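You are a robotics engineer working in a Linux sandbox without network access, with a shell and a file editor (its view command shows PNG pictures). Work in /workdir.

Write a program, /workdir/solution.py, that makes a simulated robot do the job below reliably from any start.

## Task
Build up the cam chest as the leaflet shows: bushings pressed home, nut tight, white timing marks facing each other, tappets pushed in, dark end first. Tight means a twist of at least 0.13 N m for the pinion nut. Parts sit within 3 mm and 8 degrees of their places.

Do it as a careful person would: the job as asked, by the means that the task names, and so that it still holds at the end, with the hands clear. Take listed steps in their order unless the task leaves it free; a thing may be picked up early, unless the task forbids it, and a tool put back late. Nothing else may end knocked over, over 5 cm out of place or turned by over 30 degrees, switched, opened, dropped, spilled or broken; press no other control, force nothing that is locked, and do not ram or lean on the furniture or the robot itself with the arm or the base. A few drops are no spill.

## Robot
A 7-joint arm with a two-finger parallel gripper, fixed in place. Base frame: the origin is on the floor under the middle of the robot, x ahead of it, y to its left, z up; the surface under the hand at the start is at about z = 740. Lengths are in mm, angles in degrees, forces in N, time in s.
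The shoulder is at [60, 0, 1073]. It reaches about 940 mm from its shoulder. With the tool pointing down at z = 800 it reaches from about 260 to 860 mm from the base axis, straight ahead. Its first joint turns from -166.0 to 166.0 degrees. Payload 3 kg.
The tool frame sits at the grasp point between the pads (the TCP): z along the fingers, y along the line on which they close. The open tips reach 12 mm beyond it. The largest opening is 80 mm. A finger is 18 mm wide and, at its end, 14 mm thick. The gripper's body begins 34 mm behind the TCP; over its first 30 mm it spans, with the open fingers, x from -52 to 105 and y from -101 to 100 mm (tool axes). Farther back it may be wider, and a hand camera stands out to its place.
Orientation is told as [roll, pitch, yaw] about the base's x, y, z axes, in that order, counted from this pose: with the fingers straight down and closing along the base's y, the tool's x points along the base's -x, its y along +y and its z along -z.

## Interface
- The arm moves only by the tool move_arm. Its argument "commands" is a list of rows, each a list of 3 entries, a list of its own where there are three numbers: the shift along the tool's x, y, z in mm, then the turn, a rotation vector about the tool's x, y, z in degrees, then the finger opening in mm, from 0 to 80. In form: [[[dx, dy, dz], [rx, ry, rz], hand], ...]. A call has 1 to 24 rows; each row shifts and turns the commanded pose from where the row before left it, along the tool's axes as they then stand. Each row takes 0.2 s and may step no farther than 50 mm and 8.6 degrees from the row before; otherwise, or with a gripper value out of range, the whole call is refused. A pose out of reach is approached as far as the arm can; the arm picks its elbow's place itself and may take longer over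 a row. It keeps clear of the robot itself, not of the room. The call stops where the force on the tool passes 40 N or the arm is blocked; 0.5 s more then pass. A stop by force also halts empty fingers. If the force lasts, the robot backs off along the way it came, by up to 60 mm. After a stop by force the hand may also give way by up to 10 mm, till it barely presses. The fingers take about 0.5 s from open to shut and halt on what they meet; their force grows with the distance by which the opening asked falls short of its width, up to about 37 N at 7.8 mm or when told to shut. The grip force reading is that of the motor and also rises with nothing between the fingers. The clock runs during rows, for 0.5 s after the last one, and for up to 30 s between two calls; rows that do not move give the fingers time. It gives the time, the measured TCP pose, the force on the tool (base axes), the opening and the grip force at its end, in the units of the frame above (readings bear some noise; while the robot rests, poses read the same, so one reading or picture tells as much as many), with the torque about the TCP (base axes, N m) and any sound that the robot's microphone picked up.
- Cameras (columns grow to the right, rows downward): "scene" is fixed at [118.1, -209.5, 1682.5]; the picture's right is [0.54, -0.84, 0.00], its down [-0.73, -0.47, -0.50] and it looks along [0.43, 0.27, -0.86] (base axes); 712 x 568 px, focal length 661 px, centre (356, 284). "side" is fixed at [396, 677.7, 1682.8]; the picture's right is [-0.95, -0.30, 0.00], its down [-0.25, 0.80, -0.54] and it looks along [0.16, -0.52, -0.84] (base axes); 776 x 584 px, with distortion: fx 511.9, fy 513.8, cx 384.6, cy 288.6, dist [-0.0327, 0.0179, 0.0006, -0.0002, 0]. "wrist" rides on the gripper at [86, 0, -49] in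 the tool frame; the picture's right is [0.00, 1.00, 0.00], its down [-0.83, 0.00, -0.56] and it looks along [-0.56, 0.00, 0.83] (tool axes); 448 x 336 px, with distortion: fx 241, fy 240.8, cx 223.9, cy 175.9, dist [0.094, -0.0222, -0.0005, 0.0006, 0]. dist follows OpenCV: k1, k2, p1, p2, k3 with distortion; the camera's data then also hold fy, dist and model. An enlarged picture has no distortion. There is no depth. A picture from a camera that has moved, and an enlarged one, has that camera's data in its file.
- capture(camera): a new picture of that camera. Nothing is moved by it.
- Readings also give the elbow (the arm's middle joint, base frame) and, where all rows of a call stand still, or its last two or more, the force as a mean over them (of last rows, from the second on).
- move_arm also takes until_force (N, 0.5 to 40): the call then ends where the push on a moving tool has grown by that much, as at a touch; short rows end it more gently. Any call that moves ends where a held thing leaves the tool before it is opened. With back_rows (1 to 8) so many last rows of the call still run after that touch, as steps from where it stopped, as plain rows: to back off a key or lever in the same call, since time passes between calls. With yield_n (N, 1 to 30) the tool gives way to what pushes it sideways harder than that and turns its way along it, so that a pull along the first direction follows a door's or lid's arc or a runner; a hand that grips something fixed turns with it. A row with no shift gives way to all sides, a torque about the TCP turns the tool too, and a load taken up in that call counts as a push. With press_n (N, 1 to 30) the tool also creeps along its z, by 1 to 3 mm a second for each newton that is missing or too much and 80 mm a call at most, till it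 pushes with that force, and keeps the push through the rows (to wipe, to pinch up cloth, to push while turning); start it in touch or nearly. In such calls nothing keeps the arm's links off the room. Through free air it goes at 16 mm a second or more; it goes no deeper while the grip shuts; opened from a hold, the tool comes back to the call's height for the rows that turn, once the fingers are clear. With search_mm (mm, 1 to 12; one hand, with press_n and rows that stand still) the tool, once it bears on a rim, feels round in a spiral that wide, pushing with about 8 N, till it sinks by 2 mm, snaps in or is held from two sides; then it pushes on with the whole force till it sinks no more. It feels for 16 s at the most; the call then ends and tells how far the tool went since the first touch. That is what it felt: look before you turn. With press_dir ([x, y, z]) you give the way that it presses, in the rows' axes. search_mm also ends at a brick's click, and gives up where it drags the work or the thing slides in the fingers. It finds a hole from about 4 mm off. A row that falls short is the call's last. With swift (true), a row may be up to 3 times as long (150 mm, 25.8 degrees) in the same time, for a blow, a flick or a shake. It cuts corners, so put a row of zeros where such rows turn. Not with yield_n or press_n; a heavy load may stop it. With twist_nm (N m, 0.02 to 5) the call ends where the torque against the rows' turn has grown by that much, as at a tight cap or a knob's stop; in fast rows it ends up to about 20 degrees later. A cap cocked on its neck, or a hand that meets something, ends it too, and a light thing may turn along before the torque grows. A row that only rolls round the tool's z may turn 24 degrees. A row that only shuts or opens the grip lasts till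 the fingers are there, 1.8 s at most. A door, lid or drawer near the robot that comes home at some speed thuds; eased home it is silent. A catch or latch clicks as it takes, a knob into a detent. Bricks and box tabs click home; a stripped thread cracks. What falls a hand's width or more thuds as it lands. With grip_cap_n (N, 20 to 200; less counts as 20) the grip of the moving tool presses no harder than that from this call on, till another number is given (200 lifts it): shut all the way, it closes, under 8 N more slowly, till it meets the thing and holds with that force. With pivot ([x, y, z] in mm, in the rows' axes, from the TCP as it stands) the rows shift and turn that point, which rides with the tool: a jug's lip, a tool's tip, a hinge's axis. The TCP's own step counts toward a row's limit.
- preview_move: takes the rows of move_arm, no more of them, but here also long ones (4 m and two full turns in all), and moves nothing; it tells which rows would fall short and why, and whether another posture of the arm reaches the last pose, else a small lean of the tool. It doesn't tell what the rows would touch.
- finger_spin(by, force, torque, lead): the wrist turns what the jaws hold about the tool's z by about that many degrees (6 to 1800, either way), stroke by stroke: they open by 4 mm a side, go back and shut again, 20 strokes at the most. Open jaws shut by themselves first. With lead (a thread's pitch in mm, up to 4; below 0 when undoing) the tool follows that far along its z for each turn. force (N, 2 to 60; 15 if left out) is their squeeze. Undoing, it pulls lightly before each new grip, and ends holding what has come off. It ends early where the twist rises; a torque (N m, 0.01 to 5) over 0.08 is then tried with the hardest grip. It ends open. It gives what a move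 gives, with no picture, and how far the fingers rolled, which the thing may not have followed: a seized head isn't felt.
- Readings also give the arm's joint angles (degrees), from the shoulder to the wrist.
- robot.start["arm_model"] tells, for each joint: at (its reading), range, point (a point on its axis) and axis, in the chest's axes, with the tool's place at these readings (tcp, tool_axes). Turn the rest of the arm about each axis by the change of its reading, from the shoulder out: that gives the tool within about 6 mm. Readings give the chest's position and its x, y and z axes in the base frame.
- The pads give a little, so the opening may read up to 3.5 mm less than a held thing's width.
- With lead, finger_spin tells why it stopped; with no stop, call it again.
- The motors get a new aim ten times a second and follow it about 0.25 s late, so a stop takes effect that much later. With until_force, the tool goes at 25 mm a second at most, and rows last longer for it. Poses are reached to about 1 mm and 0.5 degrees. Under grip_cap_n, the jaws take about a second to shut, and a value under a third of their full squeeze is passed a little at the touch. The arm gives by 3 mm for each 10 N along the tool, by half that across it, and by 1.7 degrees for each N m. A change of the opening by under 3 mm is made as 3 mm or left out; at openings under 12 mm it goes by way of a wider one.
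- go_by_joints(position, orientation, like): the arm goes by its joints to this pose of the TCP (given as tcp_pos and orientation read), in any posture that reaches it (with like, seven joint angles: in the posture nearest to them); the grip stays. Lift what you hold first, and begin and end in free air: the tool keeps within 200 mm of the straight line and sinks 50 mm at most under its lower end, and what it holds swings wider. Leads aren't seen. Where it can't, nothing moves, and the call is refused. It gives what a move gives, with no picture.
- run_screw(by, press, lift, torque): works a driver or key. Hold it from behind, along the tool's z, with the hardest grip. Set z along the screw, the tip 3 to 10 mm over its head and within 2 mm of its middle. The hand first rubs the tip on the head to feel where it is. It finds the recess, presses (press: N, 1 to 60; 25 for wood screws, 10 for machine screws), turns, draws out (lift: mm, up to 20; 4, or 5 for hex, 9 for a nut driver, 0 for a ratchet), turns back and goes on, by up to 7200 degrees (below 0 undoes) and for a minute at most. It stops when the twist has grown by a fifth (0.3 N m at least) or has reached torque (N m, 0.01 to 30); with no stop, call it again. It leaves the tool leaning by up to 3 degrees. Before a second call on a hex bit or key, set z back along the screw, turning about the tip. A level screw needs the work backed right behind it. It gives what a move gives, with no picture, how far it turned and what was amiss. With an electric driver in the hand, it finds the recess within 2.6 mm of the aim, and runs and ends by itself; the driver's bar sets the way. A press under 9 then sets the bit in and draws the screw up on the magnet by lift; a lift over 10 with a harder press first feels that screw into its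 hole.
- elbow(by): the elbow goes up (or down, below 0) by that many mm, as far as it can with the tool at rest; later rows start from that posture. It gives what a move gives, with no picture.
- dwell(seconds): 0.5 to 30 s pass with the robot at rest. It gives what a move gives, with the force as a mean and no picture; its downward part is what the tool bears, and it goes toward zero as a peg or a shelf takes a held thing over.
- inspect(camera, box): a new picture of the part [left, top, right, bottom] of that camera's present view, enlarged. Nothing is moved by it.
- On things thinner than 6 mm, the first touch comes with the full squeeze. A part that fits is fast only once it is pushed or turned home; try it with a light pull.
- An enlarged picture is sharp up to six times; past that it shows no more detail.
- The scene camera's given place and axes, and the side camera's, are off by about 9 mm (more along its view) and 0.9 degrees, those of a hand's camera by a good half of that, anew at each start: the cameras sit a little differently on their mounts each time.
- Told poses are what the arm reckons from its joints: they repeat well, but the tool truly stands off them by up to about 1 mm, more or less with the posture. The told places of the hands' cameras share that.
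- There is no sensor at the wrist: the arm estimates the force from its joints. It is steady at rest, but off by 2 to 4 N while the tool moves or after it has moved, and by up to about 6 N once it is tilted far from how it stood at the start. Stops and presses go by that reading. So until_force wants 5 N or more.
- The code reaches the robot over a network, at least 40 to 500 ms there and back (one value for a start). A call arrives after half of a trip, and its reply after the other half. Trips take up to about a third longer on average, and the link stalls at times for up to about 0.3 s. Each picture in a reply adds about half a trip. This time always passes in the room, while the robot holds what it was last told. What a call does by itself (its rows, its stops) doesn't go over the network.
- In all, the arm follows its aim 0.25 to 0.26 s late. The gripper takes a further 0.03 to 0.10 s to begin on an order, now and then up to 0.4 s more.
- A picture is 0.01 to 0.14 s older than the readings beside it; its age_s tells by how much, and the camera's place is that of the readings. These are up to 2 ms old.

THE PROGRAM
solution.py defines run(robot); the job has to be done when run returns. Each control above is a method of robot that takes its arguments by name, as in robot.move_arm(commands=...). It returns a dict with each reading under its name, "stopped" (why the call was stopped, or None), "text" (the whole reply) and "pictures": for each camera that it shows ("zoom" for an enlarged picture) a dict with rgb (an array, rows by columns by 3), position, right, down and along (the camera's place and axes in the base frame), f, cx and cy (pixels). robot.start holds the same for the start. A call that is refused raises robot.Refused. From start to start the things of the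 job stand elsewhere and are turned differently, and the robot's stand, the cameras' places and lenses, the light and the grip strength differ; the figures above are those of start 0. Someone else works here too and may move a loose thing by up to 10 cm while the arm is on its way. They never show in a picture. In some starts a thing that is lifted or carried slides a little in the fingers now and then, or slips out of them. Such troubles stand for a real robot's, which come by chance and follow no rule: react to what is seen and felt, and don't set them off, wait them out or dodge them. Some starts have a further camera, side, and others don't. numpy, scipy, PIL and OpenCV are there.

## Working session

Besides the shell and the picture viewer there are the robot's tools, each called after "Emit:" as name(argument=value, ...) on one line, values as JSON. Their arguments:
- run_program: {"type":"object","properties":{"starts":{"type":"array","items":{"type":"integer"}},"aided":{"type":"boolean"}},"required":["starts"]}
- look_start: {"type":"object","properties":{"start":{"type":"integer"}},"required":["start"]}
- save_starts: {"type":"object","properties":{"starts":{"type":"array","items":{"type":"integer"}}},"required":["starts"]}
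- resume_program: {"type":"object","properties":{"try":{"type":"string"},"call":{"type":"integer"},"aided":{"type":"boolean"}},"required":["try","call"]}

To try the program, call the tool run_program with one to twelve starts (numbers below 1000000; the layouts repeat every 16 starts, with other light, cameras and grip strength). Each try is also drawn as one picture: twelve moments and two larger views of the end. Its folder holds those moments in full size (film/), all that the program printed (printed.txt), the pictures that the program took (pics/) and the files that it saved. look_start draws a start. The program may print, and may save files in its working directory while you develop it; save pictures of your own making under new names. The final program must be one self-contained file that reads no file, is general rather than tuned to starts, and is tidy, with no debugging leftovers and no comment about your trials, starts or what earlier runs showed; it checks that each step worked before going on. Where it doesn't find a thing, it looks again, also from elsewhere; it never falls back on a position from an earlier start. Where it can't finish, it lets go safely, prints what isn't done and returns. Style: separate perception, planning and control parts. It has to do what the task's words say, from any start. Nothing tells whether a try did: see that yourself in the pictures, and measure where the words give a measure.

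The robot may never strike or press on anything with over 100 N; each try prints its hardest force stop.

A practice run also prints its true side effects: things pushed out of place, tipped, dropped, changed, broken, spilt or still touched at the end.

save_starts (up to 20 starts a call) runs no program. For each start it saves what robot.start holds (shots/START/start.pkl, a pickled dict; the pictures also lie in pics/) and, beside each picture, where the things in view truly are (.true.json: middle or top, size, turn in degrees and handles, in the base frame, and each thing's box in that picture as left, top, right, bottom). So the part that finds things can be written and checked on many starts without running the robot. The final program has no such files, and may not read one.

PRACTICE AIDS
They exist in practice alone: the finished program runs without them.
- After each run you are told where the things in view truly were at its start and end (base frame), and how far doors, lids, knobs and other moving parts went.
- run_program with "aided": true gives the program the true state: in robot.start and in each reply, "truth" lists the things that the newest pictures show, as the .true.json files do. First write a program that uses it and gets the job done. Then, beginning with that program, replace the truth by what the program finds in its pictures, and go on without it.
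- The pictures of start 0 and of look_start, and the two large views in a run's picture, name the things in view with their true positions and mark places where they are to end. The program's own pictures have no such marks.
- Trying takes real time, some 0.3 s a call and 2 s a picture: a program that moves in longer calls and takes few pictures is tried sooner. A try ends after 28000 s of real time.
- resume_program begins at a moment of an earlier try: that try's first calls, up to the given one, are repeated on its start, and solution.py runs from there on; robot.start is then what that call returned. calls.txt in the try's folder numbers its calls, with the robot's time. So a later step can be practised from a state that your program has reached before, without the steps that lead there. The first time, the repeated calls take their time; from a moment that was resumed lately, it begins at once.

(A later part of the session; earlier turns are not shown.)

```bash
cd /workdir && ls && wc -l src/*.py
```

```text
build.sh
dev
pics
runs
shots
solution.py
src
start0
  175 src/a_geometry.py
  303 src/b_drawings.py
  519 src/c_perception.py
  361 src/d_planning.py
  315 src/e_control.py
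   39 src/f_job.py
 1712 total
```

```bash
cd /workdir && cat src/a_geometry.py src/b_drawings.py
```

```text
"""Builds up the cam chest: bushings, worm, pinion, nut, cam gears, shims and tappets.

The file has five parts: geometry, the drawings of the parts, perception, planning and control;
the job at its end puts them together. Lengths are in mm, angles in degrees, forces in N.
"""
import itertools
from dataclasses import dataclass, field, replace
from functools import cache, cached_property

import cv2
import numpy as np
from scipy import ndimage
from scipy.optimize import least_squares
from scipy.spatial.transform import Rotation

# ======================================================================================
# Geometry
# ======================================================================================

EX, EY, EZ = np.eye(3)
DOWN = np.diag([-1.0, 1.0, -1.0])


def vec(*values):
    return np.array(values, float)


def norm(v):
    return np.linalg.norm(v, axis=-1)


def unit(v):
    v = np.asarray(v, float)
    return v / np.maximum(norm(v), 1e-12)[..., None]


def wrap(angle, period=360.0):
    return (angle + period / 2) % period - period / 2


def heading(v):
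    return float(np.degrees(np.arctan2(v[1], v[0])))


def level(angle):
    """The level unit vector with that heading."""
    a = np.radians(angle)
    return np.stack([np.cos(a), np.sin(a), np.zeros_like(a)], -1)


def angle_between(a, b):
    return float(np.degrees(np.arccos(np.clip(unit(a) @ unit(b), -1, 1))))


def turn(rotvec):
    """The matrix of a rotation vector in degrees."""
    return cv2.Rodrigues(np.radians(np.asarray(rotvec, float)))[0]


def turn_of(matrix):
    return Rotation.from_matrix(matrix).as_rotvec(degrees=True)


def yawed(angle):
    return turn(angle * EZ)


def swing(a, b):
    """The smallest rotation that takes direction a to direction b."""
    axis = np.cross(a, b)
    if norm(axis) < 1e-9:
        axis = np.cross(a, EX if abs(a[0]) < 0.9 else EY)
    return turn(unit(axis) * angle_between(a, b))


class Pose:
    """A place p and axes R (as columns)."""

    def __init__(self, p=(0, 0, 0), R=np.eye(3)):
        self.p, self.R = np.array(p, float), np.array(R, float)

    def __matmul__(self, other):
        if isinstance(other, Pose):
            return Pose(self @ other.p, self.R @ other.R)
        return np.asarray(other, float) @ self.R.T + self.p

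    def inverse(self):
        return Pose(-self.p @ self.R, self.R.T)

    def local(self, points):
        return (np.asarray(points, float) - self.p) @ self.R

    def shifted(self, by):
        return Pose(self.p + by, self.R)

    def raised(self, by):
        return self.shifted(by * EZ)

    def turned(self, rotation, about):
        return Pose(about + rotation @ (self.p - about), rotation @ self.R)

    def towards(self, other, share):
        return Pose(self.p + share * (other.p - self.p),
                    self.R @ turn(share * turn_of(self.R.T @ other.R)))

    @property
    def axis(self):
        return self.R[:, 2]

    @property
    def yaw(self):
        return heading(swing(self.axis, EZ) @ self.R[:, 0])


def hand_down(place, yaw):
    """The tool's pose with the fingers straight down."""
    return Pose(place, yawed(yaw) @ DOWN)


class Kinematics:
    """The arm's joints, for choosing poses that it reaches with its elbow up."""

    STRETCHED = 38.0

    def __init__(self, start):
        model = start["arm_model"]
        chest = Pose(start["chest position"], np.array(start["chest axes"]).T)
        self.at = np.array(model["at"], float)
        self.low, self.high = np.array(model["range"], float).T
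        self.points = chest @ model["point"]
        self.axes = unit(np.array(model["axis"]) @ chest.R.T)
        self.tool = chest @ Pose(model["tcp"], Rotation.from_matrix(np.array(model["tool_axes"]).T).as_matrix())
        self.shoulder, self.wrist = self.points[0], self.tool.local(self.points[5])
        self.span = norm(self.forward(vec(0, 0, 0, self.STRETCHED, 0, 0, 0))[1][5] - self.shoulder)

    def forward(self, joints):
        """The tool's pose, and a point and the direction of each joint's axis."""
        R, p = np.eye(3), np.zeros(3)
        points, axes = np.empty((7, 3)), np.empty((7, 3))
        for i, change in enumerate(joints - self.at):
            points[i], axes[i] = R @ self.points[i] + p, R @ self.axes[i]
            R = R @ turn(self.axes[i] * change)
            p = points[i] - R @ self.points[i]
        return Pose(p, R) @ self.tool, points, axes

    def is_too_far(self, pose):
        """Whether the wrist would be out of reach, however the last joint were turned."""
        shoulder = pose.local(self.shoulder)
        return np.hypot(norm(shoulder[:2]) - norm(self.wrist[:2]), shoulder[2] - self.wrist[2]) > self.span

    def solve(self, pose, seed=None):
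        """Joint angles for a pose: the nearest to a seed, else with the elbow up. None if out of reach."""
        pull = vec(0, 0, 0.5, 0, 0.05, 0, 0) if seed is None else np.zeros(7)
        if seed is None:
            bearing = heading(pose.p - 200 * pose.axis - self.shoulder)
            roll = heading(swing(pose.axis, -EZ) @ -pose.R[:, 0])
            seed = vec(bearing, 20, 0, 115, 0, 45, bearing - roll)
        joints = np.array(seed, float)
        for count in range(24):
            now, points, axes = self.forward(joints)
            error = np.r_[(pose.p - now.p) / 300, cv2.Rodrigues(pose.R @ now.R.T)[0].ravel()]
            if norm(error) < 3e-4:
                middle = (self.low + self.high) / 2
                return middle + wrap(joints - middle)
            J = np.c_[np.cross(axes, now.p - points) / 300, axes].T
            wish = -np.radians(joints) * pull * (count < 8)
            step = np.degrees(wish + J.T @ np.linalg.solve(J @ J.T + 1e-4 * np.eye(6), error - J @ wish))
            joints += step * min(1.0, 25 / np.abs(step).max())
        return None

    def margin(self, joints):
        """Degrees left to the nearest joint stop or to a stretched elbow."""
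        if joints is None:
            return -np.inf
        return min((joints - self.low).min(), (self.high - joints).min(), joints[3] - self.STRETCHED)


# ======================================================================================
# Drawings: the measures of the chest and the parts, and the edges that a camera sees of them
# ======================================================================================

def ring(centre, radius, ex=EX, ey=EY, spacing=1.5):
    """Points and tangents along a circle, as an array (n, 2, 3)."""
    count = max(12, int(2 * np.pi * radius / spacing))
    a = ((np.arange(count) + 0.5) * 2 * np.pi / count)[:, None]
    return np.stack([centre + radius * (np.cos(a) * ex + np.sin(a) * ey), np.cos(a) * ey - np.sin(a) * ex], 1)


def stroke(a, b, spacing=1.5):
    """Points and tangents along a straight edge."""
    a, b = np.asarray(a, float), np.asarray(b, float)
    count = max(2, int(norm(b - a) / spacing))
    share = ((np.arange(count) + 1) / (count + 1))[:, None]
    return np.stack([a + share * (b - a), np.tile(unit(b - a), (count, 1))], 1)


def polygon(corners, spacing=1.5):
    return np.vstack([stroke(corners[i - 1], corners[i], spacing) for i in range(len(corners))])


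def placed(edges, pose):
    return np.stack([pose @ edges[:, 0], edges[:, 1] @ pose.R.T], 1)


class Box:
    """A solid box between two corners, given in some frame."""

    def __init__(self, low, high, frame=Pose()):
        low, high = np.array(low, float), np.array(high, float)
        self.frame, self.half = frame @ Pose((low + high) / 2), np.abs(high - low) / 2

    def moved(self, pose):
        return Box(-self.half, self.half, pose @ self.frame)

    def as_prism(self):
        """A frame, half the sides of a box, and how far its upright sides are rounded outward."""
        return self.frame, self.half, 0.0

    def distance(self, points):
        over = np.abs(self.frame.local(points)) - self.half
        return norm(np.maximum(over, 0)) + np.minimum(over.max(-1), 0)

    def hides(self, points, eye, grow=0.0):
        """Which points the box hides from the eye."""
        start = self.frame.local(points)
        way = self.frame.local(eye) - start + 1e-9
        a, b = (-self.half - grow - start) / way, (self.half + grow - start) / way
        enter, leave = np.minimum(a, b).max(-1), np.maximum(a, b).min(-1)
        return (enter < leave) & (leave > 0) & (enter < 1)

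    def skin(self, spacing):
        """Points all over the box's faces."""
        steps = [np.linspace(-h, h, int(np.ceil(2 * h / spacing)) + 1) for h in self.half]
        grid = np.stack(np.meshgrid(*steps), -1).reshape(-1, 3)
        return self.frame @ grid[(np.abs(grid) > self.half - 1e-6).any(1)]


class Tube:
    """A cylinder round the z axis of some frame. It can be seen through its bore, but not reached through."""

    def __init__(self, radius, low, high, bore=0.0, frame=Pose()):
        self.radius, self.low, self.high, self.bore, self.frame = radius, low, high, bore, frame

    def moved(self, pose):
        return Tube(self.radius, self.low, self.high, self.bore, pose @ self.frame)

    def as_prism(self):
        return self.frame @ Pose((self.low + self.high) / 2 * EZ), (self.high - self.low) / 2 * EZ, self.radius

    def distance(self, points):
        local = self.frame.local(points)
        out = norm(local[..., :2]) - self.radius
        over = np.maximum(self.low - local[..., 2], local[..., 2] - self.high)
        return np.hypot(np.maximum(out, 0), np.maximum(over, 0)) + np.minimum(np.maximum(out, over), 0)

    def hides(self, points, eye, grow=0.0):
        start = self.frame.local(points)
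        way = self.frame.local(eye) - start + 1e-9
        ends = np.clip((vec(self.low - grow, self.high + grow) - start[:, 2:]) / way[:, 2:], 0, 1)
        enter, leave = ends.min(1), ends.max(1)
        nearest = np.clip(-(start * way)[:, :2].sum(1) / (way * way)[:, :2].sum(1), enter, leave)
        radii = norm(start[:, :2] + np.stack([nearest, enter, leave])[..., None] * way[:, :2])
        return (enter < leave) & (radii[0] < self.radius + grow) & (radii.max(0) > self.bore - grow)

    def skin(self, spacing):
        levels = np.linspace(self.low, self.high, int(np.ceil((self.high - self.low) / spacing)) + 1)
        return self.frame @ np.vstack([ring(z * EZ, self.radius, spacing=spacing)[:, 0] for z in levels])


def unhidden(edges, eye, solids, grow=0.0):
    for solid in solids:
        edges = edges[~solid.hides(edges[:, 0], eye, grow)]
    return edges


def rectangle(low, high, height, spacing=1.5):
    return polygon([(low[0], low[1], height), (high[0], low[1], height),
                    (high[0], high[1], height), (low[0], high[1], height)], spacing)


def around(edges, angles):
    """Copies of the edges, turned about z."""
    return np.vstack([placed(edges, Pose(R=yawed(angle))) for angle in angles])


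class Chest:
    """The cam chest. Its frame lies on the bench between the two middle bores, x towards the leaflet."""

    FLOOR, WALL_TOP, BLOCK_TOP, PLATE_TOP = 40.0, 66.5, 75.05, 12.6
    BORE_RADIUS, GUIDE_HEIGHT, GUIDE_INNER, GUIDE_OUTER = 10.2, 56.3, 36.0, 60.0
    SEATS = {
        "red": Pose((21.32, 79.31, 0), yawed(-22.5)),
        "yellow": Pose((0, 27.85, 0), yawed(-22.5)),
        "green": Pose((0, -27.85, 0), yawed(22.5)),
        "blue": Pose((21.32, -79.31, 0), yawed(22.5)),
    }
    SHAFT = vec(41.36, 20.57, 0)
    BOSSES = [(21.32, -137.2), (68.25, -113.35), (103.35, 20.55), (68.25, 113.35), (21.32, 137.2)]
    WALL = [(-12, -123), (10, -133), (36, -131), (57, -120), (72, -98), (99, 9), (98, 35), (69, 106), (55, 122),
            (35, 132), (10, 133), (-12, 123)]

    def __init__(self):
        self.patches = {name: seat @ vec(-48, 0, self.BLOCK_TOP) for name, seat in self.SEATS.items()}
        self.solids = [Box((-self.GUIDE_OUTER, -24 * side, 0), (-self.GUIDE_INNER, 80 * side, self.BLOCK_TOP),
                           self.SEATS[name]) for name, side in (("yellow", 1), ("green", -1))]
        for a, b in itertools.pairwise(np.array(self.WALL, float)):
            frame = Pose((*a, 0), yawed(heading(b - a)))
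            self.solids.append(Box((-1, -5, 0), (norm(b - a) + 1, 4, self.WALL_TOP), frame))
        self.solids += [Tube(7, 0, self.WALL_TOP, frame=Pose((x, y, 0))) for x, y in self.BOSSES]
        self.solids += [tube.moved(Pose(self.SHAFT)) for tube in SHAFT.solids]
        self.screens = list(self.solids)
        self.solids += [Box((-75, -149, 0), (115, 149, self.PLATE_TOP)), Box((-58, -40, 0), (85, 40, self.FLOOR)),
                        Box((-20, -110, 0), (60, 110, self.FLOOR))]
        self.solids += [Tube(7, 0, 17.5, frame=Pose((x, y, 0))) for x in (-62, 103) for y in (-137, 137)]
        patch = rectangle((-55, -7), (-41, 7), self.BLOCK_TOP)
        self.middle = vec(0, 0, 0)
        self.lines = np.vstack([placed(patch, seat) for seat in self.SEATS.values()]
                               + [ring(vec(x, y, self.WALL_TOP), 2.45, spacing=0.5) for x, y in self.BOSSES])

    def edges(self, eye):
        return np.vstack([self.lines, ring(self.SHAFT + SHAFT.length * EZ, 2.95, spacing=0.5)])


@dataclass(eq=False)
class Kind:
    """A sort of part. All are round: z runs along the axis, up from the end that goes in first.

    A part that is fitted and timed has the chest's x and y axes.
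    """

    name: str
    solids: list
    rings: list
    flanks: list
    face: tuple
    details: np.ndarray = field(default_factory=lambda: np.zeros((0, 2, 3)))
    spins: tuple = (0,)
    tilts: tuple = (0,)
    colour: str = ""
    marks: tuple = ()
    mark_radii: tuple = ()
    reversible: bool = False

    def __post_init__(self):
        self.length = max(tube.high for tube in self.solids)
        self.radius = max(tube.radius for tube in self.solids)
        self.middle = self.length / 2 * EZ
        self.lines = np.vstack([self.details] + [ring(z * EZ, radius) for radius, z in self.rings])

    def edges(self, eye):
        """The edges and outlines that can be seen from there."""
        lines = [self.lines]
        for radius, low, high in self.flanks:
            aside = np.degrees(np.arccos(min(1.0, radius / (norm(eye[:2]) + 1e-9))))
            if angle_between(eye - self.middle, EZ * np.sign(eye[2])) > 20:
                lines += [stroke(foot + low * EZ, foot + high * EZ) for foot in radius * level(heading(eye) + vec(aside, -aside))]
        return unhidden(np.vstack(lines), eye, self.solids, -0.15)

    def lowest(self, R):
        """The height of the part's lowest point over its origin when it has these axes."""
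        return min(z * R[2, 2] - tube.radius * norm(R[:2, 2]) for tube in self.solids for z in (tube.low, tube.high))


@dataclass(eq=False)
class Thing:
    """A part or a fixture, where it is, and how well the pictures bear that out."""

    kind: object
    pose: Pose
    support: float = 1.0

    @property
    def middle(self):
        return self.pose @ self.kind.middle

    @property
    def solids(self):
        return [solid.moved(self.pose) for solid in self.kind.solids]

    def ways_round(self):
        """The part itself and, if its ends are alike, the same part counted from its other end; the more upright first."""
        reversed_part = replace(self, pose=self.pose @ Pose(self.kind.length * EZ, turn(180 * EX)))
        return sorted([self, reversed_part], key=lambda way: -way.pose.axis[2]) if self.kind.reversible else [self]


def cam_gear(colour, marks):
    return Kind(f"{colour} cam gear",
                solids=[Tube(7.15, 0, 17), Tube(12.5, 17, 35), Tube(24.3, 40, 50), Tube(29.5, 42, 47), Tube(8.05, 50, 70.1),
                       Tube(6.9, 70.1, 72.1)],
                rings=[(7.15, 1.5), (24.3, 40), (24.3, 50), (19.67, 50), (8.05, 50), (8.05, 70.1), (6.18, 72.1)],
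                flanks=[(7.15, 1.5, 17), (8.05, 50, 70)], face=(13, 50),
                details=around(rectangle((15.5, -2.15), (24.87, 2.15), 50.27), marks),
                tilts=(0, 60, 35, 135), colour=colour, marks=marks, mark_radii=(17, 18.5, 21, 23))


SHAFT = Kind("shaft", solids=[Tube(7, 0, 78.5), Tube(4, 78.5, 92.3), Tube(2.95, 92.3, 94.4)],
             rings=[(2.95, 94.4)], flanks=[(4, 82, 92)], face=(2, 94.4),
             details=polygon([(4.9, -5.05, 40), (4.9, 5.05, 40), (4.9, 5.05, 78.6), (4.9, -5.05, 78.6)]))
GEARS = {"yellow": cam_gear("yellow", (-90, -10, 67.5)), "red": cam_gear("red", (-112.5,)),
         "green": cam_gear("green", (90, -67.5)), "blue": cam_gear("blue", (112.5,))}
BUSHING = Kind("bushing", solids=[Tube(9.9, 0, 11.2, 7.4), Tube(12.85, 11.2, 18.45, 7.4), Tube(12.85, 18.45, 20, 8.5)],
               rings=[(7.4, 0), (9.9, 0.6), (12.85, 11.2), (12.85, 20), (8.53, 20), (7.4, 18.45)],
               flanks=[(9.9, 0.6, 11.2), (12.85, 11.2, 20)], face=(10.7, 20), tilts=(0, 78, 180, 30), colour="bronze")
WORM = Kind("worm", solids=[Tube(11.9, 0, 31, 8.4), Tube(13.2, 7, 24, 8.4)],
            rings=[(8.41, 0), (11.9, 0), (11.9, 31), (8.41, 31), (7.44, 29.8), (7.44, 1.2)],
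            flanks=[(11.9, 0, 5), (11.9, 26, 31)], face=(10.1, 31), tilts=(0, 90, 22, 68), colour="steel", reversible=True)
PINION = Kind("pinion", solids=[Tube(10.4, 0, 10, 7.5), Tube(16, 1.5, 8.5, 7.5)], rings=[(10.41, 10)], flanks=[], face=(9, 10),
              details=np.vstack([
                  around(np.vstack([stroke((12.8, 1.55 * side, 8.5), (16, 0.35 * side, 8.5)) for side in (1, -1)]),
                         170 + np.arange(11) * 360 / 11),
                  around(rectangle((7.94, -1.13), (15.73, 1.13), 10.2, 1.0), [170]),
                  stroke((4.8, -5.8, 10), (4.8, 5.8, 10)),
                  [edge for edge in ring(10 * EZ, 7.53) if edge[0, 0] < 4.8]]),
              spins=(0, 11, 22), tilts=(0, 20, 180), colour="steel", marks=(170,), mark_radii=(9, 11, 13, 14.5))
NUT = Kind("nut", solids=[Tube(8.2, 0, 11, 4.7), Tube(9.45, 5, 6, 8.2)], rings=[(4.76, 0), (4.76, 11)], flanks=[],
           face=(6.5, 11), details=np.vstack([polygon(9.45 * level(np.arange(6) * 60.0) + z * EZ) for z in (0, 11)]),
           spins=(0, 15, 30, 45), tilts=(0, 30, 90, 60), colour="steel", reversible=True)
SHIM = Kind("shim", solids=[Tube(13.39, 0, 3, 9.1)], rings=[(13.39, 0), (9.13, 0), (13.39, 3), (9.13, 3)], flanks=[],
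            face=(11.2, 3), colour="brass", reversible=True)
TAPPET = Kind("tappet", solids=[Tube(7.5, 0, 8.7), Tube(9.75, 8.7, 66)],
              rings=[(7.5, 2), (9.75, 8.7), (9.75, 50.1), (9.75, 53.1), (9.75, 65)],
              flanks=[(7.5, 2, 8), (9.75, 8.7, 65)], face=(5, 66), tilts=(90,))


class Fixture:
    """Something that stands on the bench and must be left alone. Its outlines are level; its slots hold parts of one kind."""

    def __init__(self, name, solids, outlines, more=(), load=None, slots=()):
        self.name, self.solids, self.outlines, self.load, self.slots = name, solids, outlines, load, slots
        self.lines, self.middle = np.vstack([*outlines, *more]), vec(0, 0, 0)

    def edges(self, eye):
        return np.vstack([self.lines, *(placed(self.load.edges(slot.local(eye)), slot) for slot in self.slots)])


def tray(name, size, pegs=(), holes=(), rests=(), outlines=(), **load):
    corner, height = vec(*size[:2]) / 2, size[2]
    solids = [Box((*-corner, 0), (*corner, height)), *rests] + [Tube(r, 0, top, frame=Pose((0, y, 0))) for y, r, top in pegs]
    plate = np.vstack([rectangle(-corner, corner, height, 3)] + [ring(vec(x, y, height), 7.6) for x, y in holes])
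    return Fixture(name, solids, [plate, *outlines], [ring(vec(0, y, top), r, spacing=0.7) for y, r, top in pegs], **load)


def leaflet():
    card = Pose((0, 0, 4.3), turn(28.4 * EY))
    sides = [placed(stroke((0, y, 0), (0, y, 200), 3), card) for y in (-210, 210)]
    return Fixture("leaflet", [Box((0, -211, -4), (6, 211, 300), card), Box((0, -211, 0), (160, 211, 6))],
                   [placed(stroke((0, -210, 0), (0, 210, 0), 3), card)], sides)


ROW = (-69, -23, 23, 69)
LEAFLET = leaflet()
TRAYS = [
    tray("tappet tray", (70, 190, 7.8), rests=[Box((-24, y - 12, 0), (24, y + 12, 22)) for y in ROW],
         outlines=[np.vstack([rectangle((-33, y - 9.7), (24.3, y + 9.7), 28, 3) for y in ROW])],
         load=TAPPET, slots=[Pose((33, y, 28), turn(-90 * EY)) for y in ROW]),
    tray("shim tray", (45, 190, 7.8), rests=[Box((-13, y - 9, 0), (13, y + 9, 16)) for y in ROW],
         outlines=[np.vstack([ring(vec(0, y, 19), 13.4, spacing=2) for y in ROW])],
         load=SHIM, slots=[Pose((0, y, 16)) for y in ROW]),
    tray("gear tray", (140, 150, 21.8), holes=itertools.product((-40, 40), (-45, 45))),
    tray("bushing tray", (50, 190, 7.8), pegs=[(y, 4.3, 15) for y in ROW]),
    tray("worm tray", (50, 190, 7.8), pegs=[(65, 3.4, 19), (0, 2.3, 15)]),
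]
NEEDED = {**dict.fromkeys(GEARS.values(), 1), BUSHING: 4, WORM: 1, NUT: 1, PINION: 1, SHIM: 4, TAPPET: 4}

TOLD_CAMERA = Pose((86, 0, -48.7), np.array([[0, 1, 0], [-0.8268, 0, -0.5625], [-0.5625, 0, 0.8268]]).T)
FINGER_TIP = 12.0
HAND_BODY = [Box((-18, -101, -64), (18, 101, -34)), Box((-32, -103, -104), (32, 103, -64)),
             Box((-52, -18, -86), (-28, 18, -46)), Box((32, -14, -104), (100, 14, -68)),
             Box((-15, -13, -33), (15, 13, -4), TOLD_CAMERA)]


def finger_boxes(opening):
    """The two fingers in the tool's frame: each is thin at its end and thicker at its root."""
    half = opening / 2
    return [box for side in (1, -1) for box in (
        Box((-9, side * half, -7), (9, side * (half + 14.5), FINGER_TIP)),
        Box((-10, side * half, -14), (10, side * (half + 19.5), -7)),
        Box((-10.5, side * (half + 5), -34), (10.5, side * (half + 26), -14)))]
```

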